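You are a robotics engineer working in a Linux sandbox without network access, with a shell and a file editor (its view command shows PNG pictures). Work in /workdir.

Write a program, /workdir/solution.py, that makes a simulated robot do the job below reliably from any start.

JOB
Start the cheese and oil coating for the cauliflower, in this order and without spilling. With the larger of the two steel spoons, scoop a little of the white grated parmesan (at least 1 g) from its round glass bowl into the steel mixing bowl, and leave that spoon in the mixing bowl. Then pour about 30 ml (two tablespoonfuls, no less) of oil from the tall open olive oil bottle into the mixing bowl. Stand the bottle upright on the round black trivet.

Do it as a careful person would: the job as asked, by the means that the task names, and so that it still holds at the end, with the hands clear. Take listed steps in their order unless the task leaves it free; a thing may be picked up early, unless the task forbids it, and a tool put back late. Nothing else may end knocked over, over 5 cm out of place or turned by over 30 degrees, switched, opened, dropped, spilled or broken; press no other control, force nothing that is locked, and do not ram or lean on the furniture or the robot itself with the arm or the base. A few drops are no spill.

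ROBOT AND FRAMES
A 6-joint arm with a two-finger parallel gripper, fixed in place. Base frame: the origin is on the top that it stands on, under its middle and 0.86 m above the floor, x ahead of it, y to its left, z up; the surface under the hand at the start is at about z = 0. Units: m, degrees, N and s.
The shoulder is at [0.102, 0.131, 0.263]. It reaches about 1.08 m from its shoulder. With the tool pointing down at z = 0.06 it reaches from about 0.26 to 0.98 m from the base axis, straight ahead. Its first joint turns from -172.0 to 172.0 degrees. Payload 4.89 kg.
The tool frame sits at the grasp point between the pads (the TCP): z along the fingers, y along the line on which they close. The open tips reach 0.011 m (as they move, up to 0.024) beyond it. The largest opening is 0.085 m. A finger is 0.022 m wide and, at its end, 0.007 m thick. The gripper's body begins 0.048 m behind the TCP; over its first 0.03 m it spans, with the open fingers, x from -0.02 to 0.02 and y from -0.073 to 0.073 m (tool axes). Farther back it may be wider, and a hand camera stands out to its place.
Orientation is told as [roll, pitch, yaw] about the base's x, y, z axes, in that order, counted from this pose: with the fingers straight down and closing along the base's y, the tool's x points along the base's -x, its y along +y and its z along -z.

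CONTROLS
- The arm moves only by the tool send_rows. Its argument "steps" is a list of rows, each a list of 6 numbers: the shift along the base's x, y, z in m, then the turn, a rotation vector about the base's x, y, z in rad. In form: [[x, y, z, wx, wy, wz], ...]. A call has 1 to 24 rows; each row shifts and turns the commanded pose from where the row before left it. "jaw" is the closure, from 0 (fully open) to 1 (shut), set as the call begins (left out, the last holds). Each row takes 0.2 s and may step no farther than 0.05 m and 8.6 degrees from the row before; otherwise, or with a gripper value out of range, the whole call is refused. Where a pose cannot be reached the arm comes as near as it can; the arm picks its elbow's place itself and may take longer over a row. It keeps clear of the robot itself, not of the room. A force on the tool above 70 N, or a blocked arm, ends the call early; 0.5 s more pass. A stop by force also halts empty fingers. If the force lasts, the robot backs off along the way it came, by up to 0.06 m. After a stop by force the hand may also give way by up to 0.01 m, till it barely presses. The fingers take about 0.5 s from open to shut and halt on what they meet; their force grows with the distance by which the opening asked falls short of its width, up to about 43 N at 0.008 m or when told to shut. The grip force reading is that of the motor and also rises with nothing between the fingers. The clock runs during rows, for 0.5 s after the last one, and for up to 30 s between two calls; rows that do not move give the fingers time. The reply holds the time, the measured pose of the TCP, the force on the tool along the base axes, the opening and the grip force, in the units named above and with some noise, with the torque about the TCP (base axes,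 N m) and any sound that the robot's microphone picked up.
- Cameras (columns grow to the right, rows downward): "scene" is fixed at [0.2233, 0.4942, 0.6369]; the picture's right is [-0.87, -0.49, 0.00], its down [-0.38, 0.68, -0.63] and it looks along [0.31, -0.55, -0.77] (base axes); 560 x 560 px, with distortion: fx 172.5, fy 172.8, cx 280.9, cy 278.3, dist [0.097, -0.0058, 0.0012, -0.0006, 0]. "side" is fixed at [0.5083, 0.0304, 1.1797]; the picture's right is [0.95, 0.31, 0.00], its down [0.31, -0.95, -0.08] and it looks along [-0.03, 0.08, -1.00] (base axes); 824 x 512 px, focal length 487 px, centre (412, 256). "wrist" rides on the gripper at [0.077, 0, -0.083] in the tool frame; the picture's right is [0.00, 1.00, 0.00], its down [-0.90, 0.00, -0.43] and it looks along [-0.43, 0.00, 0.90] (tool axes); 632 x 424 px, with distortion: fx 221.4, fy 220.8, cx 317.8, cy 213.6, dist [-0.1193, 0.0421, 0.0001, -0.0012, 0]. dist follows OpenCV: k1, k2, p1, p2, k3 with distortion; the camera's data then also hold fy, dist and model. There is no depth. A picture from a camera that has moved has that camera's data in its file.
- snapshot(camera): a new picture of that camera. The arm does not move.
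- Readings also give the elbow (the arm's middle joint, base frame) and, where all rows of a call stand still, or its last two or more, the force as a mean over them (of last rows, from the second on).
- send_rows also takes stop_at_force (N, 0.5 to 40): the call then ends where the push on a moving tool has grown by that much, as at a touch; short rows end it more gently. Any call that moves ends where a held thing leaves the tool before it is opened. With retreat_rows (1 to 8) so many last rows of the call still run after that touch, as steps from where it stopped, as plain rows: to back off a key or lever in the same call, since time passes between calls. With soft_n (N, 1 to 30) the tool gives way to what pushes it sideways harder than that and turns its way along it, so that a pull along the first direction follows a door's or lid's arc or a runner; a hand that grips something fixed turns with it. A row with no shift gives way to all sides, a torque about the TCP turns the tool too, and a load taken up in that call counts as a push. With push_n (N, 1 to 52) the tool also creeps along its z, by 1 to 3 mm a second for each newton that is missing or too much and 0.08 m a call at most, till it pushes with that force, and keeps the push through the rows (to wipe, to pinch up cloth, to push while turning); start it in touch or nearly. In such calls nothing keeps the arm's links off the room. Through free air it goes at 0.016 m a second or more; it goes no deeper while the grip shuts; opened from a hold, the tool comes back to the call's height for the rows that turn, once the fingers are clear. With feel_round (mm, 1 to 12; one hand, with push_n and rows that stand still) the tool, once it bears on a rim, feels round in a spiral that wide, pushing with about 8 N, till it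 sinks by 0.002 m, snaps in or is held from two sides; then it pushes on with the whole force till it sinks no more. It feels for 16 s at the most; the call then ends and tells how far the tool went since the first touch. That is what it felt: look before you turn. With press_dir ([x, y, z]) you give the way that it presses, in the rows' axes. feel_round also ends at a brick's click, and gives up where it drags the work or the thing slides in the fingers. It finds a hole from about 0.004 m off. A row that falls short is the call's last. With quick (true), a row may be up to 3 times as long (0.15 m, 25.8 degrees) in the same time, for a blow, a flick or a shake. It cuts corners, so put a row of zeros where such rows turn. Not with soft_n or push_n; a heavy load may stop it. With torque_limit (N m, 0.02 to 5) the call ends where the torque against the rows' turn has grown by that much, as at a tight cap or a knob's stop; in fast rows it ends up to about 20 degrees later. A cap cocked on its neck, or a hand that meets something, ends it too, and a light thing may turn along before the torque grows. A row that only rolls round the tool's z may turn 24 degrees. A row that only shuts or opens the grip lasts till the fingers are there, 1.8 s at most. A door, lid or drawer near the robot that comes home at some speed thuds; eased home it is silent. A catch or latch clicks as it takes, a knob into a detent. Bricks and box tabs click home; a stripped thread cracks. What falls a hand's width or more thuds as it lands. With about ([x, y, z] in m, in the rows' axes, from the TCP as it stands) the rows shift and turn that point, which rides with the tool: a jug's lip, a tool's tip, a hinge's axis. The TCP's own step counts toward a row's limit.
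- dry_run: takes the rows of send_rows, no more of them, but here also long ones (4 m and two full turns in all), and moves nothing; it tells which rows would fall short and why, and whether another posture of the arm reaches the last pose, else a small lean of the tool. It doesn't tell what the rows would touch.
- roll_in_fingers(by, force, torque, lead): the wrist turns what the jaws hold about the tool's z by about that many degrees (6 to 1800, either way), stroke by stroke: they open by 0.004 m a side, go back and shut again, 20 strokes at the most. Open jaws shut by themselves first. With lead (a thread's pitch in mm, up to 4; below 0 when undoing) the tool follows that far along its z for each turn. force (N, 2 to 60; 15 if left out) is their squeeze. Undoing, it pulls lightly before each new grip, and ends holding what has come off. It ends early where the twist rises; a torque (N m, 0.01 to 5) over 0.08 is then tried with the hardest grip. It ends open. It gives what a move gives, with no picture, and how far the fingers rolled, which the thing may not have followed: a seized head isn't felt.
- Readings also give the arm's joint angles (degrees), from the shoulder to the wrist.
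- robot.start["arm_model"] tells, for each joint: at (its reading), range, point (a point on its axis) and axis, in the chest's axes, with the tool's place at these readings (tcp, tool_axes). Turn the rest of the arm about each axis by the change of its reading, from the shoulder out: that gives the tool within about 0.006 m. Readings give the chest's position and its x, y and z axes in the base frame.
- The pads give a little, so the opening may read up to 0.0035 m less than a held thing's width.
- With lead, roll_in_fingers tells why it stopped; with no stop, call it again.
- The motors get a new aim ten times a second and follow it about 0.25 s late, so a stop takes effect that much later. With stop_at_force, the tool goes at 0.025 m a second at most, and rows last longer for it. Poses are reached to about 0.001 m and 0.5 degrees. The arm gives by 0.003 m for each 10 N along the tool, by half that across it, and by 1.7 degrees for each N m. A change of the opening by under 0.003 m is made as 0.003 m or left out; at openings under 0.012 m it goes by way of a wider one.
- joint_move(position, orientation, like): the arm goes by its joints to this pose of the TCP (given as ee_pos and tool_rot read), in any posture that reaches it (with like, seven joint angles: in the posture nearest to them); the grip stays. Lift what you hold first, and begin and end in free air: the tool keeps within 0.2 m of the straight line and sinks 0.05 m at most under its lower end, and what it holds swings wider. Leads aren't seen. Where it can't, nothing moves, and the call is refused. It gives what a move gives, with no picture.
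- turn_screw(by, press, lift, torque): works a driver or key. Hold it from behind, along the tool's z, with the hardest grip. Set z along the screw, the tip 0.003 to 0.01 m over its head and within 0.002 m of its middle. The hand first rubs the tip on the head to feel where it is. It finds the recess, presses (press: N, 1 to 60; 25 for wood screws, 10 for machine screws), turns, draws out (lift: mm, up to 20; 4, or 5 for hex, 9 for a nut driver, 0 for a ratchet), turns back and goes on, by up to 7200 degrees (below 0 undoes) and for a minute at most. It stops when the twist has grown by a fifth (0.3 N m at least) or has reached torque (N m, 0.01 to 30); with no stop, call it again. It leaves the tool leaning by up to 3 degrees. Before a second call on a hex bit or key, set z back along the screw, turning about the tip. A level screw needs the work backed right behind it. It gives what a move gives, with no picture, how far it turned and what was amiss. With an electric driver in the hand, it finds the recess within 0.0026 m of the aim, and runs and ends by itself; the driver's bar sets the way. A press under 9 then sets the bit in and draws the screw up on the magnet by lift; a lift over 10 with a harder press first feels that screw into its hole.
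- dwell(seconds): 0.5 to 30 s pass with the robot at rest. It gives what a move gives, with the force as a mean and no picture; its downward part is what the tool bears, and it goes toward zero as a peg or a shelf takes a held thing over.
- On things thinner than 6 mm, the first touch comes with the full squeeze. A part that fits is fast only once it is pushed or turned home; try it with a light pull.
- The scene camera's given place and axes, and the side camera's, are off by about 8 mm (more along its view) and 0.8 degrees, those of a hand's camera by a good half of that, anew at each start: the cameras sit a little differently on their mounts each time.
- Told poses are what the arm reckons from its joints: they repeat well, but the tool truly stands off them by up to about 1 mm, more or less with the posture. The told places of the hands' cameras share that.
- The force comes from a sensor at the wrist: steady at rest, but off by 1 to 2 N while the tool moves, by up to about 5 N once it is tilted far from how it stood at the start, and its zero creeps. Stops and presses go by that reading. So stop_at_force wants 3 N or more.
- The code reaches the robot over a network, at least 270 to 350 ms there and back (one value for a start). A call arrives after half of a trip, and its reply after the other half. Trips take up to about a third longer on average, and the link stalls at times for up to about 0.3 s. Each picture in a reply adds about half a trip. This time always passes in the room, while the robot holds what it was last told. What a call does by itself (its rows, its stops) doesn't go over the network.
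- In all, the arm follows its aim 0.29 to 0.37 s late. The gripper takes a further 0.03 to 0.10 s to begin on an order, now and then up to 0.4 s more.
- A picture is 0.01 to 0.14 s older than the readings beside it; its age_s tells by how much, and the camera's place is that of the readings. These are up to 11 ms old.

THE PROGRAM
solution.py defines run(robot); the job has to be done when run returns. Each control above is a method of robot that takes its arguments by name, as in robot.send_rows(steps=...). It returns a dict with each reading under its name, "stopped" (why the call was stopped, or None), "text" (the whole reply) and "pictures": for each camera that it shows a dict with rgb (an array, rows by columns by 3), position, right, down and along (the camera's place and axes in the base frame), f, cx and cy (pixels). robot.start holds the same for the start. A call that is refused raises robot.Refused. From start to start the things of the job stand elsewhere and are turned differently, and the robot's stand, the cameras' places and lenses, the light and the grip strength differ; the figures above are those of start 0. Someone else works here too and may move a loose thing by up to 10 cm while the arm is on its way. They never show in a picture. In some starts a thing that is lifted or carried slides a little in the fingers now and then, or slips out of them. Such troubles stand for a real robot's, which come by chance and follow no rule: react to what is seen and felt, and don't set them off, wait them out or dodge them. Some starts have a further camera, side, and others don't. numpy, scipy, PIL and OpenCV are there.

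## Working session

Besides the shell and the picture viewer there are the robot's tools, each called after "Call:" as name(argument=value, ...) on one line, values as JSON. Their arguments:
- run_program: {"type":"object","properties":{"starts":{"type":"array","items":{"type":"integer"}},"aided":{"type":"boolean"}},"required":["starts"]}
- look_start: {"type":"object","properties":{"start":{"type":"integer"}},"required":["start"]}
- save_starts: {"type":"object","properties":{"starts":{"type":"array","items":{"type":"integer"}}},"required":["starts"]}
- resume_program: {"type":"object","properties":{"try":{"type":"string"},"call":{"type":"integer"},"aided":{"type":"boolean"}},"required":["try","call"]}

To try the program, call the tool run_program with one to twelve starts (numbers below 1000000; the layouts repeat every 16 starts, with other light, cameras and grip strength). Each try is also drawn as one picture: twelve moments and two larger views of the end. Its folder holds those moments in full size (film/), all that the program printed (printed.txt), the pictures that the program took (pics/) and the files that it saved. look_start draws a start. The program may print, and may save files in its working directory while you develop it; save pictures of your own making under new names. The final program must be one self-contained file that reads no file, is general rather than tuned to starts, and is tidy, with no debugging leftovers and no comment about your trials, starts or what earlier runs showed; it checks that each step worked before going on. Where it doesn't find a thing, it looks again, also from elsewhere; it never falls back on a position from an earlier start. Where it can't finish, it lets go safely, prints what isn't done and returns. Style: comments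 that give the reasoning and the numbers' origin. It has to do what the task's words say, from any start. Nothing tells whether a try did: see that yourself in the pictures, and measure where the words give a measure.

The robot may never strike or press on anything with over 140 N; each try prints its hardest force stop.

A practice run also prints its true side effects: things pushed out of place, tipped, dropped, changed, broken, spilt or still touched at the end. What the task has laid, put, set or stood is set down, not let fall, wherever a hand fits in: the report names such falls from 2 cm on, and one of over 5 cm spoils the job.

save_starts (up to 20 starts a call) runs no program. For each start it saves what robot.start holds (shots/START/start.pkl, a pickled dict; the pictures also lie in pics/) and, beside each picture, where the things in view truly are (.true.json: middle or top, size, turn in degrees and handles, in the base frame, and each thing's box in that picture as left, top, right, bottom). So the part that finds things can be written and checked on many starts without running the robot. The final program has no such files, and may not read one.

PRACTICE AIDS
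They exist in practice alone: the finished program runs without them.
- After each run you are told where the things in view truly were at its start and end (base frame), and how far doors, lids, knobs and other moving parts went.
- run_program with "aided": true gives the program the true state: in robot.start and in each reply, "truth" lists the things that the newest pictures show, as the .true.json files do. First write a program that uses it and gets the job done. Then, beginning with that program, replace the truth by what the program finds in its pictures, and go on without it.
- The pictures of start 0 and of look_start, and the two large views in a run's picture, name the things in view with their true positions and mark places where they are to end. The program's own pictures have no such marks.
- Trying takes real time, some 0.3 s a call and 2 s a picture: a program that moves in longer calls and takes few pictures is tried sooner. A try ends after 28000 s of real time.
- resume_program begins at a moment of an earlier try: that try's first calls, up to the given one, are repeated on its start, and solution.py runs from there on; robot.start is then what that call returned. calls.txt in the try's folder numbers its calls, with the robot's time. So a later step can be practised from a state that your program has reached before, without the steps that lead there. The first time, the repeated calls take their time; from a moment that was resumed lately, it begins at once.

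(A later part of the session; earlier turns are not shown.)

```bash
cd /workdir/dev; ls; grep -n "^def \|^class \|^[A-Z_]* *=" p3_job.py | head -120
```

```text
base0.py
bowlpics.py
e1.py
e10.py
e2.py
e3.py
e4.py
e5.py
e6.py
e6a.py
e6b.py
e6c.py
e6d.py
e7.py
e8.py
e9.py
e_v10.py
e_v10b.py
e_v10c.py
e_v10d.py
e_v10e.py
e_v7.py
e_v8.py
e_v9.py
ed.py
g0.py
g1.py
h0.py
h1.py
h2.py
h3.py
h4.py
h5.py
h6.py
heap2.py
heappics.py
layouts.pkl
lg.sh
lib.py
mk.sh
mock.py
mocks.sh
mos.py
mv.py
p1_arm.py
p1_arm_v1.py
p1_arm_v6.py
p2_old.py
p2_vis.py
p2_vis_v1.py
p2_vis_v2.py
p2_vis_v3.py
p2_vis_v4.py
p2_vis_v5.py
p2_vis_v6.py
p3_job.py
p3_job_v1.py
p3_job_v2.py
p3_job_v3.py
p3_job_v4.py
p3_job_v5.py
p3_job_v6.py
r1.py
r2.py
rollset.pkl
scan.py
sm.sh
sq.sh
st.py
t1.py
t10.py
t100.py
t101.py
t11.py
t12.py
t13.py
t14.py
t15.py
t16.py
t17.py
t18.py
t19.py
t2.py
t20.py
t21.py
t22.py
t23.py
t24.py
t25.py
t26.py
t27.py
t28.py
t29.py
t3.py
t30.py
t31.py
t32.py
t33.py
t34.py
t35.py
t36.py
t37.py
t38.py
t39.py
t4.py
t40.py
t41.py
t42.py
t43.py
t44.py
t45.py
t46.py
t47.py
t48.py
t49.py
t5.py
t50.py
t51.py
t52.py
t53.py
t54.py
t55.py
t56.py
t57.py
t6.py
t60.py
t61.py
t62.py
t63.py
t64.py
t65.py
t66.py
t67.py
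t68.py
t69.py
t7.py
t70.py
t8.py
t80.py
t81.py
t82.py
t83.py
t84.py
t85.py
t86.py
t86b.py
t9.py
t90.py
t91.py
t92.py
t93.py
t94.py
t95.py
t96.py
t97.py
t97b.py
t98.py
t99.py
vis0.py
wrap.py
x1.py
x2.py
x3.py
x4.py
x5.py
x6.py
x7.py
x_drop.py
5:SEARCH = 0.13                                 # a thing may have been moved by 0.1 m since it was last seen
6:WORKSPACE = np.array([0.62, 0.0, 0.0]), 0.85  # middle and half side of a square over what the arm reaches
7:SIZES = {'mixing bowl': (BOWL_RADIUS, BOWL_HEIGHT), 'parmesan': (GLASS_RADIUS, GLASS_HEIGHT),
10:ROBOT_FOOT = [(0.02, 0.0, 0.19, 0.11), (0.06, 0.0, 0.075, 0.33)]    # its plate and its column
11:ROOMY = 0.08                                  # a gap beyond this is worth no detour
15:DOWNWARD = [fingers_down(azimuth, lean) for azimuth in range(0, 360, 20) for lean in (-15, 0, 15)]
16:ATTEMPTS = 8
20:def spoon_posts(spoon):
24:class Worker:
236:LIFT = BOWL_HEIGHT + 0.01                     # the hand comes from and returns to that far over its grip
237:SPOON_GRIP = pose(HOLDS[0] * X + 0.0023 * UP - TIP_REACH * fingers_down(180, -4)[:, 2], fingers_down(180, -4))
238:FINGER_TIPS = box((-0.011, 0.011), np.array([-1, 1]) * (SPOON_OPENING / 2 + 0.007), (TIP_REACH,))
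241:DIVE = [(0.02, 0.1, 0), (0.0, 0.08, 30), (-0.015, 0.06, 55), (-0.015, 0.035, 55)]
242:SCOOP = [DIVE[-1], (-0.012, 0.01, 55), (-0.002, 0.005, 45), (0.012, 0.005, 37), (0.024, 0.0075, 32), (0.032, 0.014, 27),
246:DUMP = [(0.025, 0.125, 0), (0.02, 0.1, 0), (0.015, 0.07, 25), (-0.012, 0.06, 60), (-0.033, 0.064, 80)]
248:LEAVE = [(0.0, 0.03, 55), (0.008, 0.009, 50)]
252:def grams_in(heap):
257:def spoon_path(worker, bowl, keys, azimuth, veer, steepest):
266:def over_spoon(spoon):
271:def search_spoon(worker, around):
304:def gauge_spoon(worker):
315:def check_hold(worker):
322:def grasp_spoon(worker, along):
355:def pick_spoon(worker):
363:def lay_spoon(worker):
389:def bring_over(worker, bowl, keys, veers, pitches, cost):
413:def scoop(worker):
435:def tip_out(worker, scooped):
456:def leave_in_bowl(worker, way):
468:def spoon_over(worker):
477:def add_cheese(worker):
506:BODY_GAP = 0.055, 0.066                       # the opening round its 60 mm, with the give of the pads
507:FOOT_HEIGHT = 0.135                           # while pouring: the lower knuckle then clears the clutter
508:EARLIEST_ONSET = 82                           # the tilt at which oil that reaches the shoulder begins to run
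510:GAUGED_AT = np.array([-10, -9, -8])
514:def search_bottle(worker):
535:def measure_bottle(worker):
544:def check_bottle(worker):
549:def bottle_grip(short=0.0, dip=10):
554:def approach(worker, option):
564:def plan_grip(worker):
575:def take_bottle(worker):
597:def holding_bottle(worker, foot, azimuth, roll=0.0):
602:def tilting(worker, way, tilts):
613:def plan_pour(worker):
621:def space_for_oil(worker):
637:def come_to_pour(worker):
648:class Gauge:
673:def middle_of(readings):
680:def steady(gauges, earlier=0.0):
689:def pour_portion(worker, way, oil, volume, portion):
702:def first_readings(worker, way, oil):
719:def pour_portions(worker, way, oil):
735:def pour(worker, oil):
750:def set_down(worker, bottle, doubt=0.0):
766:def put_back(worker):
778:def back_off(worker):
784:def set_on_trivet(worker):
810:def add_oil(worker):
835:def give_up(worker):
849:def run(robot):
```

```bash
cd /workdir/dev; cat mk.sh; cat sm.sh; cat bowlpics.py
```

```text
#!/bin/bash
# ./mk.sh final | ./mk.sh [extra.py]
cd /workdir/dev
if [ "$1" = final ]; then cat p1_arm.py p2_vis.py p3_job.py > ../solution.py
else cat p1_arm.py p2_vis.py p3_job.py > ../solution.py; sed "/^#EXTRA/r ${1:-/dev/null}" wrap.py >> ../solution.py; fi
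python3 -m py_compile ../solution.py && wc -l ../solution.py
#!/bin/bash
# sm.sh RUN: cheese and oil summary
for d in ../runs/$1_start*; do echo -n "${d##*start}: "; awk '/heap_on/{h=$2} /GRAMS/{if($2>0.05)printf "%s ",$2} /CHEESE/{printf "[C %s] ",$2} /VOLUME/{v=v sprintf("%.0f,",$2)} /PORTION/{printf "(%s %s/%s) ",v,$3,$5; v=""; p=$7} /PRINT/{printf "! "} END{print "=> " p}' $d/log.txt; done
from lib import *
import re
ims=[];nm=[]
for d in files(sys.argv[1]+'_start*'):
    fs=sorted(glob.glob(d+'/v*locate-leave*'))
    if not fs: continue
    v=loadv(fs[-1]); c=flat(v.state['places']['mixing bowl'][:3,3]); g=level_grid(c+.008*UP,.045,.0003)[::-1]
    ims.append(read(v.rgb,v.pixels(g))[:,:,::-1].astype(np.uint8).copy()); nm.append(d.split('start')[-1]+' '+','.join(re.findall(r'CHEESE (\S+)',open(d+'/log.txt').read())))
show(ims,4,1,nm)
```

```bash
cd /workdir/dev; sed -n 232,504p p3_job.py
```

```text
# The spoon balances about 0.01 m ahead of its middle. The pads take the handle just behind the
# middle, where it is 8 mm wide and arches 10 mm over the table, their tips 1.5 mm over the table.
# The other two holds only serve to fetch it from where a dish is in the fingers' way.
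HOLDS, SPOON_OPENING = (-0.012, -0.04, 0.012), 0.024
LIFT = BOWL_HEIGHT + 0.01                     # the hand comes from and returns to that far over its grip
SPOON_GRIP = pose(HOLDS[0] * X + 0.0023 * UP - TIP_REACH * fingers_down(180, -4)[:, 2], fingers_down(180, -4))
FINGER_TIPS = box((-0.011, 0.011), np.array([-1, 1]) * (SPOON_OPENING / 2 + 0.007), (TIP_REACH,))
# The tip's paths: m ahead of the bowl's middle, m over the table, and the spoon's pitch in degrees.
# Scooping enters steeply to clear the rim, sweeps just over the glass floor and levels up the far wall.
DIVE = [(0.02, 0.1, 0), (0.0, 0.08, 30), (-0.015, 0.06, 55), (-0.015, 0.035, 55)]
SCOOP = [DIVE[-1], (-0.012, 0.01, 55), (-0.002, 0.005, 45), (0.012, 0.005, 37), (0.024, 0.0075, 32), (0.032, 0.014, 27),
         (0.037, 0.024, 22), (0.041, 0.037, 13), (0.04, 0.056, 0), (0.03, 0.07, -8), DIVE[0]]
# Grated cheese clings to a steep spoon, so it is tipped to 80 degrees if there is room, with the tip under the rim.
# Drawing the tip back keeps the camera, which then hangs low, off the far rim.
DUMP = [(0.025, 0.125, 0), (0.02, 0.1, 0), (0.015, 0.07, 25), (-0.012, 0.06, 60), (-0.033, 0.064, 80)]
# It is let go with its tip on the floor and its handle as near the rim as the fingers allow.
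LEAVE = [(0.0, 0.03, 55), (0.008, 0.009, 50)]
ENOUGH, WORTH_CARRYING = 1.4, 0.4             # g: the 1 g asked for, with a margin as the estimate may be a quarter high


def grams_in(heap):
    """A heap gets higher as it widens. One that covers half the spoon, 900 mm², is about 2.8 g."""
    return 2.8 * (heap / 900e-6) ** 1.5


def spoon_path(worker, bowl, keys, azimuth, veer, steepest):
    """The tool's poses for the spoon along the azimuth, while its tip runs across the bowl veered from that."""
    keys = np.array(keys)
    marks = np.arange(3 * len(keys) - 2) / 3
    rows = np.column_stack([np.interp(marks, np.arange(len(keys)), column) for column in keys.T])
    return [spoon_at(worker.place(bowl) + ahead * heading(azimuth + veer), azimuth, 0, height, pitch) @ worker.grip
            for ahead, height, pitch in rows if pitch <= steepest]


def over_spoon(spoon):
    """The tool's pose 0.1 m over its grip on a spoon that lies level at that pose's place."""
    return shifted(standing(spoon[:3, 3], azimuth_of(spoon[:3, 0])) @ SPOON_GRIP, 0.1 * UP)


def search_spoon(worker, around):
    """Find the large spoon round a place or further out. Returns the bowl that it leans in, or None.

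    It is too thin to be told from other utensils in the survey's far views.
    """
    tried = []
    for spot in [around, around, *(around + 0.25 * heading(np.arange(0, 360, 60)))]:
        worker.places.pop('spoon', None)
        try:
            view = worker.look_at(spot, 0.18, DOWNWARD, pose(spot + 0.25 * UP, worker.arm.aim[:3, :3]), tried, (0.32, 0.38))
            tried.append(view)
            guesses = [(None, *hit) for hit in lying_spoons([view], spot, 0.25)[:2] if hit[1] > 0.4]
            for bowl in LEANING:
                if np.linalg.norm(worker.place(bowl) - spot) < 0.2:
                    guess, score = leaning_spoon([view], bowl, worker.place(bowl))
                    if score > 0.7 * LEANS:
                        guesses.append((bowl, guess, 2 * score))
            for bowl, guess, _ in ranked(guesses):
                views = []
                for side in (1, -1):          # from 20 or 30 degrees to both sides, which gives its height and roll
                    aside = side * (0.12 if len(tried) % 2 else 0.075) * flat(guess[:3, 1])
                    views.append(worker.look_at(guess[:3, 3], SPOON_TIP[0], DOWNWARD, shifted(over_spoon(guess), aside),
                                                views, aside=aside))
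                spoon, score = (leaning_spoon(views, bowl, worker.place(bowl)) if bowl
                                else spoon_in_space(views, guess, view, 'spoon' in worker.homes))
                if score > (LEANS if bowl else LIES):
                    worker.places['spoon'] = spoon
                    return bowl
        except NoRoom:
            continue
    raise Trouble('the large spoon was not found')


def gauge_spoon(worker):
    """Measure in the last picture how the spoon sits in the pads, and return the grams on it."""
    view = worker.view_of_load(softness=1.2)  # so near, its edge is broad and mottled
    spoon, score = held_spoon(view, view.tool @ inverse(worker.first_grip), view.tool @ inverse(worker.grip),
                              on_spoon(worker.first_grip[0, 3]))
    if score < HELD:
        raise Mishap('the spoon is not seen in the fingers')
    worker.grip = inverse(spoon) @ view.tool
    return grams_in(heap_on(view, spoon))


def check_hold(worker):
    """To scoop, the tip must be known to a few millimetres and the fingers must clear the glass."""
    distance, angle = apart(worker.grip, SPOON_GRIP)
    if distance > 0.018 or angle > 14:
        raise Mishap('the spoon sits badly in the fingers')


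def grasp_spoon(worker, along):
    """Go down to the handle at that place and take it. Tells whether the fingers got there."""
    arm, spoon, pads = worker.arm, worker.places['spoon'], on_spoon(along)
    # The pads only straighten a handle that is rolled a few degrees against them, so they roll with it;
    # but not all the way, which keeps the lower finger tip down by the handle.
    roll = Rotation.from_matrix(spoon[:3, :3]).as_euler('ZYX', degrees=True)[2]
    askew = all_moves(roll=-0.15 * roll, pivot=pads)[0]

    def grip_for(pitch):
        return all_moves(pitch=pitch, pivot=pads)[0] @ shifted(SPOON_GRIP, (along - HOLDS[0]) * X)

    def descent(option):
        """A twist, which the closing fingers undo, bridges the gap in the last joint's range; a pitch adds reach."""
        grasp = all_moves(azimuth=option[0], pivot=apply(spoon, pads))[0] @ spoon @ askew @ grip_for(option[1])
        grasp = shifted(grasp, max(0.0015 - apply(grasp, FINGER_TIPS)[:, 2].min(), 0) * UP)
        return line(shifted(grasp, LIFT * UP), grasp)

    option = worker.choose(list(product(range(-18, 19, 6), (0, 9, -9, 22, -22))), descent, lambda option: np.abs(option).sum() / 100,
                           without=['spoon', 'mixing bowl'], floor=-1)
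    worker.travel(descent(option)[0])
    if spoon[2, 3] < 0.01:                    # in a bowl, too little of it shows for this check
        spoon, score = fit_spoon([worker.look()], spoon, [0.001, 0.001, 0, 0.7, 0, 0])
        if score < 0.8 * LIES:
            raise Mishap('the spoon is no longer where it lay')
    path, grip = descent(option), grip_for(option[1])
    arm.follow(path, speed=0.025, stop_at_force=5)
    if arm.tool[2, 3] > path[-1][2, 3] + 0.004:
        arm.go(path[:1], speed=0.08)
        return False
    worker.take('spoon', shifted(grip, (arm.tool - spoon @ askew @ grip)[2, 3] * UP), 0.004, 0.014)
    return True


def pick_spoon(worker):
    if not any(grasp_spoon(worker, along) for along in HOLDS):
        raise Mishap('the fingers do not get down to the spoon')
    worker.arm.go([shifted(worker.arm.aim, LIFT * UP)], speed=0.08)
    worker.look()
    gauge_spoon(worker)


def lay_spoon(worker):
    """Lay the spoon where it first lay, or end for end there; twisted or nearer only as far as the arm needs.

    It may hang straight down, so it travels that far over the bowls; then the pads swing down round its tip.
    """
    arm, first, reach = worker.arm, worker.homes['spoon'], SPOON_TIP[0] - HOLDS[0]
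    height = BOWL_HEIGHT + reach + TIP_REACH + 0.02

    def swinging(option):
        end, twist, nearer = option
        home = standing(first[:3, 3] - nearer * heading(azimuth_of(first[:3, 3])), azimuth_of(first[:3, 0]) + end + twist)
        path = [shifted(home @ SPOON_GRIP, reach * ((1 - cos(angle)) * home[:3, 0] + sin(angle) * UP) + 0.002 * UP)
                for angle in range(90, -1, -10)]
        return [shifted(path[0], (height - path[0][2, 3]) * UP), *path]

    arm.follow([shifted(arm.aim, max(height - arm.aim[2, 3], 0) * UP)], speed=0.08)
    path = swinging(worker.choose(list(product((0, 180), range(-18, 19, 6), (0, 0.03, 0.06, 0.1))), swinging,
                                  lambda option: np.abs(option) @ [0.0003, 0.01, 4], without=['mixing bowl'], floor=-1))
    worker.travel(path[0])
    arm.go(path[:2], speed=0.08)
    arm.holding = 0.0
    arm.follow(path[1:], stop_at_force=10)
    worker.grip = SPOON_GRIP
    worker.let_go(SPOON_OPENING)


def bring_over(worker, bowl, keys, veers, pitches, cost):
    """Carry the spoon to the start of a path in a bowl.

    Returns the way through it (azimuth, veer and steepest pitch) and the grams on the spoon.
    """
    def plan():
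        return worker.choose(list(product(range(0, 360, 10), veers, pitches)), lambda way: spoon_path(worker, bowl, keys, *way),
                             lambda way: cost(*way), without=[bowl], floor=-1)

    for _ in range(3):
        worker.locate(bowl, spoon_path(worker, bowl, keys, *plan())[0])
        grams = gauge_spoon(worker)
        if bowl == 'parmesan':
            check_hold(worker)
            worker.mind_cauliflower()
        way = plan()
        worker.travel(spoon_path(worker, bowl, keys, *way)[0])
        worker.look()
        grams = min(gauge_spoon(worker), grams)           # highlights can only add to a reading
        if worker.still_there(bowl):
            return way, grams
    raise Trouble(f'the {bowl} does not show under the spoon')


def scoop(worker):
    """Scoop till there is enough on the spoon to carry over, and return its grams."""
    def in_furrow(azimuth, veer, _):
        """The cheese does not run back, so a stroke must end 60 degrees beside the earlier ones."""
        return 1e-4 * abs(veer) + sum(0.04 * max(1 - abs(wrap(azimuth + veer - old)) / 60, 0) for old in worker.furrows)

    arm = worker.arm
    while len(worker.furrows) < ATTEMPTS:
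        check_hold(worker)
        way, _ = bring_over(worker, 'parmesan', DIVE + SCOOP, (0, -35, 35) if worker.furrows else (0,), (90,), in_furrow)
        check_hold(worker)
        worker.furrows.append(way[0] + way[1])
        dive, stroke = (spoon_path(worker, 'parmesan', keys, *way) for keys in (DIVE, SCOOP))
        if not (arm.follow(dive, speed=0.1) and arm.follow(stroke, speed=0.045, spin=16)):
            arm.retrace(dive + stroke)        # the arm got no farther; the next stroke runs another way
        worker.look()
        grams = gauge_spoon(worker)
        if grams >= WORTH_CARRYING:
            return grams
    raise Trouble('too little cheese stays on the spoon')


def tip_out(worker, scooped):
    """Tip the spoon over in the mixing bowl and count what has come off. Returns the way that it took."""
    def in_the_way(azimuth, _, steepest):
        """The handle will stand out over the rim, so it should be 0.05 m clear of the work with the bottle."""
        spoon = spoon_at(worker.place('mixing bowl'), azimuth, *LEANING['mixing bowl'])
        return 0.5 * max(0.05 - clearance(later, spoon_posts(spoon), floor=-1), 0) - steepest / 500

    arm, later = worker.arm, space_for_oil(worker)
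    way, grams = bring_over(worker, 'mixing bowl', DUMP + LEAVE, (0,), (80, 68, 60), in_the_way)
    path, grams = spoon_path(worker, 'mixing bowl', DUMP, *way), min(grams, scooped)
    arm.go(path[:7], speed=0.08, spin=25)
    worker.cheese += grams                    # it is under the rim now, and stays there if the spoon falls
    arm.follow(path[7:], speed=0.08, spin=25)
    worker.look()
    if gauge_spoon(worker) > 0.25:
        arm.send([shifted(arm.aim, by * UP) for by in (0.02, 0) * 4])
        worker.look()
        worker.cheese -= min(gauge_spoon(worker), grams)
    return way


def leave_in_bowl(worker, way):
    arm = worker.arm
    arm.go(spoon_path(worker, 'mixing bowl', LEAVE, *way), speed=0.04, spin=20)
    worker.let_go(SPOON_OPENING)
    arm.go([shifted(arm.aim, 0.02 * UP - 0.06 * arm.aim[:3, 2])], speed=0.08)
    worker.locate('mixing bowl', arm.aim, DOWNWARD)
    spoon, score = leaning_spoon([worker.view], 'mixing bowl', worker.place('mixing bowl'))
    if score < LEANS:
        raise Mishap('the spoon is not seen in the mixing bowl')
    worker.places['spoon'] = spoon


def spoon_over(worker):
    """Go to and fro with the held spoon till enough cheese is in the mixing bowl, and leave it there."""
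    while True:
        way = tip_out(worker, scoop(worker) if worker.cheese < ENOUGH else 0.0)
        if worker.cheese >= ENOUGH:
            return leave_in_bowl(worker, way)
        worker.arm.retrace(spoon_path(worker, 'mixing bowl', DUMP, *way))


def add_cheese(worker):
    # Utensils are laid out where the work is, so the search begins amid bowl, trivet and bottle.
    arm, around = worker.arm, np.mean([worker.place(name) for name in ('mixing bowl', 'trivet', 'bottle')], 0)
    for _ in range(2 * ATTEMPTS):
        try:
            if worker.load:                   # it sits badly: lay it down, to take it anew
                lay_spoon(worker)
            arm.grip(SPOON_OPENING)
            if 'spoon' in worker.places:
                around = worker.place('spoon')
                arm.go([shifted(arm.aim, max(0.16 - arm.aim[2, 3], 0.02) * UP)], speed=0.08)
            if search_spoon(worker, around) != 'mixing bowl' or worker.cheese < ENOUGH:
                pick_spoon(worker)
                spoon_over(worker)
            return worker.done('spoon left in the bowl')
        except Mishap as mishap:
            print('Trying again:', mishap)
            worker.still_holds()
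        finally:
            if worker.cheese >= ENOUGH:
                worker.done('cheese into the bowl')
    raise Trouble('the spoon keeps getting away')


# ---------------------------------------------------------------- the oil

# The pads take the bottle at its middle of mass, so that it does not twist in them; they can bear
# it 20 mm off. With the fingers dipped, the wrist clears the mixing bowl.
```

```bash
cd /workdir/dev; sed -n '/^def heap_on/,/^def /p' p2_vis.py; grep -n "^def whiteness" -A22 p2_vis.py; for r in 027 029; do ./sm.sh $r; done
```

```text
def heap_on(view, spoon):
    """The area (m²) that cheese covers in the spoon, where it gathers from the tip backward.

    Highlights are as bright, but along its midline the bare steel mirrors the dark hand.
    So only bright runs count that reach 4 mm to both sides of the midline.
    """
    along, across = np.meshgrid(np.arange(0.094, 0.042, -0.001), np.arange(-20, 21) / 1000, indexing='ij')
    points = np.stack([along, across, np.full(along.shape, 0.017)], -1)
    bright = read(blur(view.rgb.min(2), 2.2), view.pixels(apply(spoon, points)))
    least = max(0.55 * np.median(bright[6:22, 14:27]), 0.42 * view.white)
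    cheese = (bright > least) & (np.abs(across) < np.interp(along, *SPOON_EDGE.T[:2]) - 0.001)
    runs = np.array([np.cumprod(half, 1).sum(1) for half in (cheese[:, 20::-1], cheese[:, 21:])])
    heaped = runs.min(0) >= 4
    heaped[8:] &= np.cumsum(~heaped[8:]) <= 8     # the heap has ended after 8 mm of gaps
    return 1e-6 * runs.sum(0) @ heaped


def dark_column(view, feet):
339:def whiteness(view, pixels):
340-    """1 for white food, 0 for what is less than half as bright in its weakest colour."""
341-    return np.clip((read(view.rgb, pixels).min(-1) / view.white - 0.5) / 0.3, 0, 1)
342-
343-
344-def stands_out(view, pixels, step):
345-    """1 where the picture differs from the median colour round it: on small things, not along big edges."""
346-    colour = (45 * np.log(read(view.rgb, pixels) + 10)).astype(np.uint8)
347-    usual = cv2.medianBlur(colour, 2 * round(0.035 / step) + 1)
348-    return np.tanh(np.abs(colour - usual.astype(np.float32)).max(-1) / 45 / 0.2)
349-
350-
351-def gather(image, points, step, weights=1.0):
352-    """Weighted mean of a level grid's image over these points, with their origin at each cell."""
353-    cells = np.round(points[:, 1::-1] / step).astype(int)
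354-    half = np.abs(cells).max()
355-    kernel = np.zeros((2 * half + 1,) * 2, np.float32)
356-    np.add.at(kernel, tuple(cells.T + half), weights / len(cells))
357-    return cv2.filter2D(image.astype(np.float32), -1, kernel, borderType=cv2.BORDER_CONSTANT)
358-
359-
360-def band(inner, outer):
361-    points = level_grid(np.zeros(3), outer, 0.001).reshape(-1, 3)
336: 0.32 0.96 1.01 0.90 [C 0.90] 0.68 0.85 0.67 [C 1.57] (367,366,366,367,367,368,346,347,349, 19.7/20.0) (335,337,337, 10.9/13.0) (330,333,334, 3.0/4.8) (327,329,329, 5.7/4.0) => 39.4
337: ! 2.13 2.08 1.88 [C 1.88] (444,445,442,432,434,431, 11.4/20.0) (417,418,416, 15.2/19.2) (409,411,407, 8.3/7.8) => 34.9
338: 3.04 2.69 3.70 [C 2.69] (383,386,380,384,384,387,371,366,370, 16.5/20.0) (355,354,339,338,341,339, 30.1/15.4) ! => 46.6
339: ! 1.70 2.00 1.87 [C 1.70] (422,422,421,422,422,417,402,402,396, 19.7/20.0) (389,390,393,389,390,385, 12.2/13.0) (387,387,382, 3.3/4.0) => 35.1
340: ! 0.46 3.02 4.80 3.50 [C 3.02] (353,354,351,353,353,350,331,330,329, 21.9/20.0) (320,319,316, 12.3/11.3) => 34.2
341: 1.64 2.13 1.76 [C 1.64] (442,441,440,427,426,426, 14.8/20.0) (410,410,409, 16.6/16.6) (407,407,406, 2.9/4.2) => 34.3
342: 1.72 1.87 1.80 [C 1.72] ! (349,350,353,353,355,357,334,335,338, 18.8/20.0) (320,323,325, 13.5/13.7) (317,317,322, 3.8/4.0) => 36.1
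343: 1.62 2.07 1.78 [C 1.62] (426,428,428,429,429,426,414,414,412, 15.0/20.0) (398,398,395, 15.8/16.5) (394,394,392, 4.0/4.7) => 34.7
344: 2.62 2.69 2.77 [C 2.62] (319,315,314,317,319,318,296,298,298, 21.4/20.0) (284,284,285, 11.8/11.7) (280,282,282, 3.8/4.0) => 37.0
345: 2.99 3.13 3.32 [C 2.99] (423,423,422,423,426,424,408,411,407, 15.3/20.0) (392,395,392, 16.1/16.3) (388,391,388, 3.4/4.2) => 34.7
346: ! 1.94 1.74 1.63 [C 1.63] (431,432,429,430,428,432,415,414,417, 14.5/20.0) (402,401,405, 12.6/16.9) (395,393,397, 7.6/7.4) => 34.7
347: 2.64 4.66 2.70 [C 2.64] (427,426,428,426,426,428,410,411,405, 15.4/20.0) (405,397,398,397,398,391,390,389,383, 21.4/16.2) => 36.8
358: 2.44 1.97 1.39 [C 1.39] 1.43 1.44 0.35 [C 1.73] ! (460,462,438,438,442,435,436,438,433, 2.6/20.0) (406,410,403, 29.5/20.0) (402,405,398, 4.5/4.0) => 36.6
359: 1.69 2.50 2.67 [C 1.69] ! (447,447,448,429,428,430, 18.3/20.0) (416,416,417, 12.7/14.0) (413,412,414, 3.3/4.5) ! => 34.3
360: 1.51 1.74 1.64 [C 1.51] (413,415,411,414,410,415,400,396,401, 14.1/20.0) (385,381,387, 14.5/17.2) (378,374,380, 7.1/6.3) => 35.7
361: 4.24 ! ! 0.83 1.73 1.54 [C 0.83] 1.53 1.52 1.51 [C 2.34] (348,348,345,345,350,350,323,328,329, 22.0/20.0) (314,318,320, 9.5/11.2) (310,316,317, 2.6/4.1) => 34.1
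362: 2.13 2.57 2.09 [C 2.09] (389,389,388,389,391,392,370,371,372, 20.1/20.0) (357,358,361, 12.1/12.7) (354,355,358, 3.3/4.0) => 35.5
363: 2.23 2.36 2.35 [C 2.23] (397,397,395,396,397,396,389,390,367,387,387,388, 9.6/20.0) (376,377,376, 10.4/20.0) (368,368,367, 8.8/12.8) (362,362,361, 5.8/6.2) => 34.6
364: 1.36 2.16 1.83 0.29 0.33 [C 1.03] 0.30 0.35 0.65 0.61 0.69 [C 1.64] (310,306,310,308,310,313,288,291,294, 18.8/20.0) (272,277,278, 16.0/13.7) => 34.8
365: 2.02 2.06 1.93 [C 1.93] (458,457,437,438,436,438,430,429,431, 7.3/20.0) (405,403,406, 25.9/20.0) (401,400,402, 3.5/4.0) => 36.6
366: 0.21 ! 0.27 ! ! 0.32 1.69 2.08 2.18 [C 1.69] (426,426,427,425,426,427,381,408,411,408,410,411, 16.5/20.0) (396,396,398, 13.0/15.4) (392,391,394, 4.2/5.6) (388,388,389, 4.3/4.0) => 37.9
367: 1.75 1.76 1.51 0.12 [C 1.51] ! (333,328,332,332,335,337,310,313,315, 21.9/20.0) (293,298,300, 15.0/11.4) => 36.9
368: 0.31 2.33 2.62 2.28 [C 2.28] (379,384,381,384,382,382,365,362,362, 19.9/20.0) (326,325,349,349,349,348, 14.4/12.8) => 34.2
369: ! 1.74 2.75 2.40 [C 1.74] (383,385,383,386,386,384,367,368,365, 18.8/20.0) (368,354,351,354,355,352, 13.4/13.6) (351,351,349, 3.0/4.0) => 35.2
```

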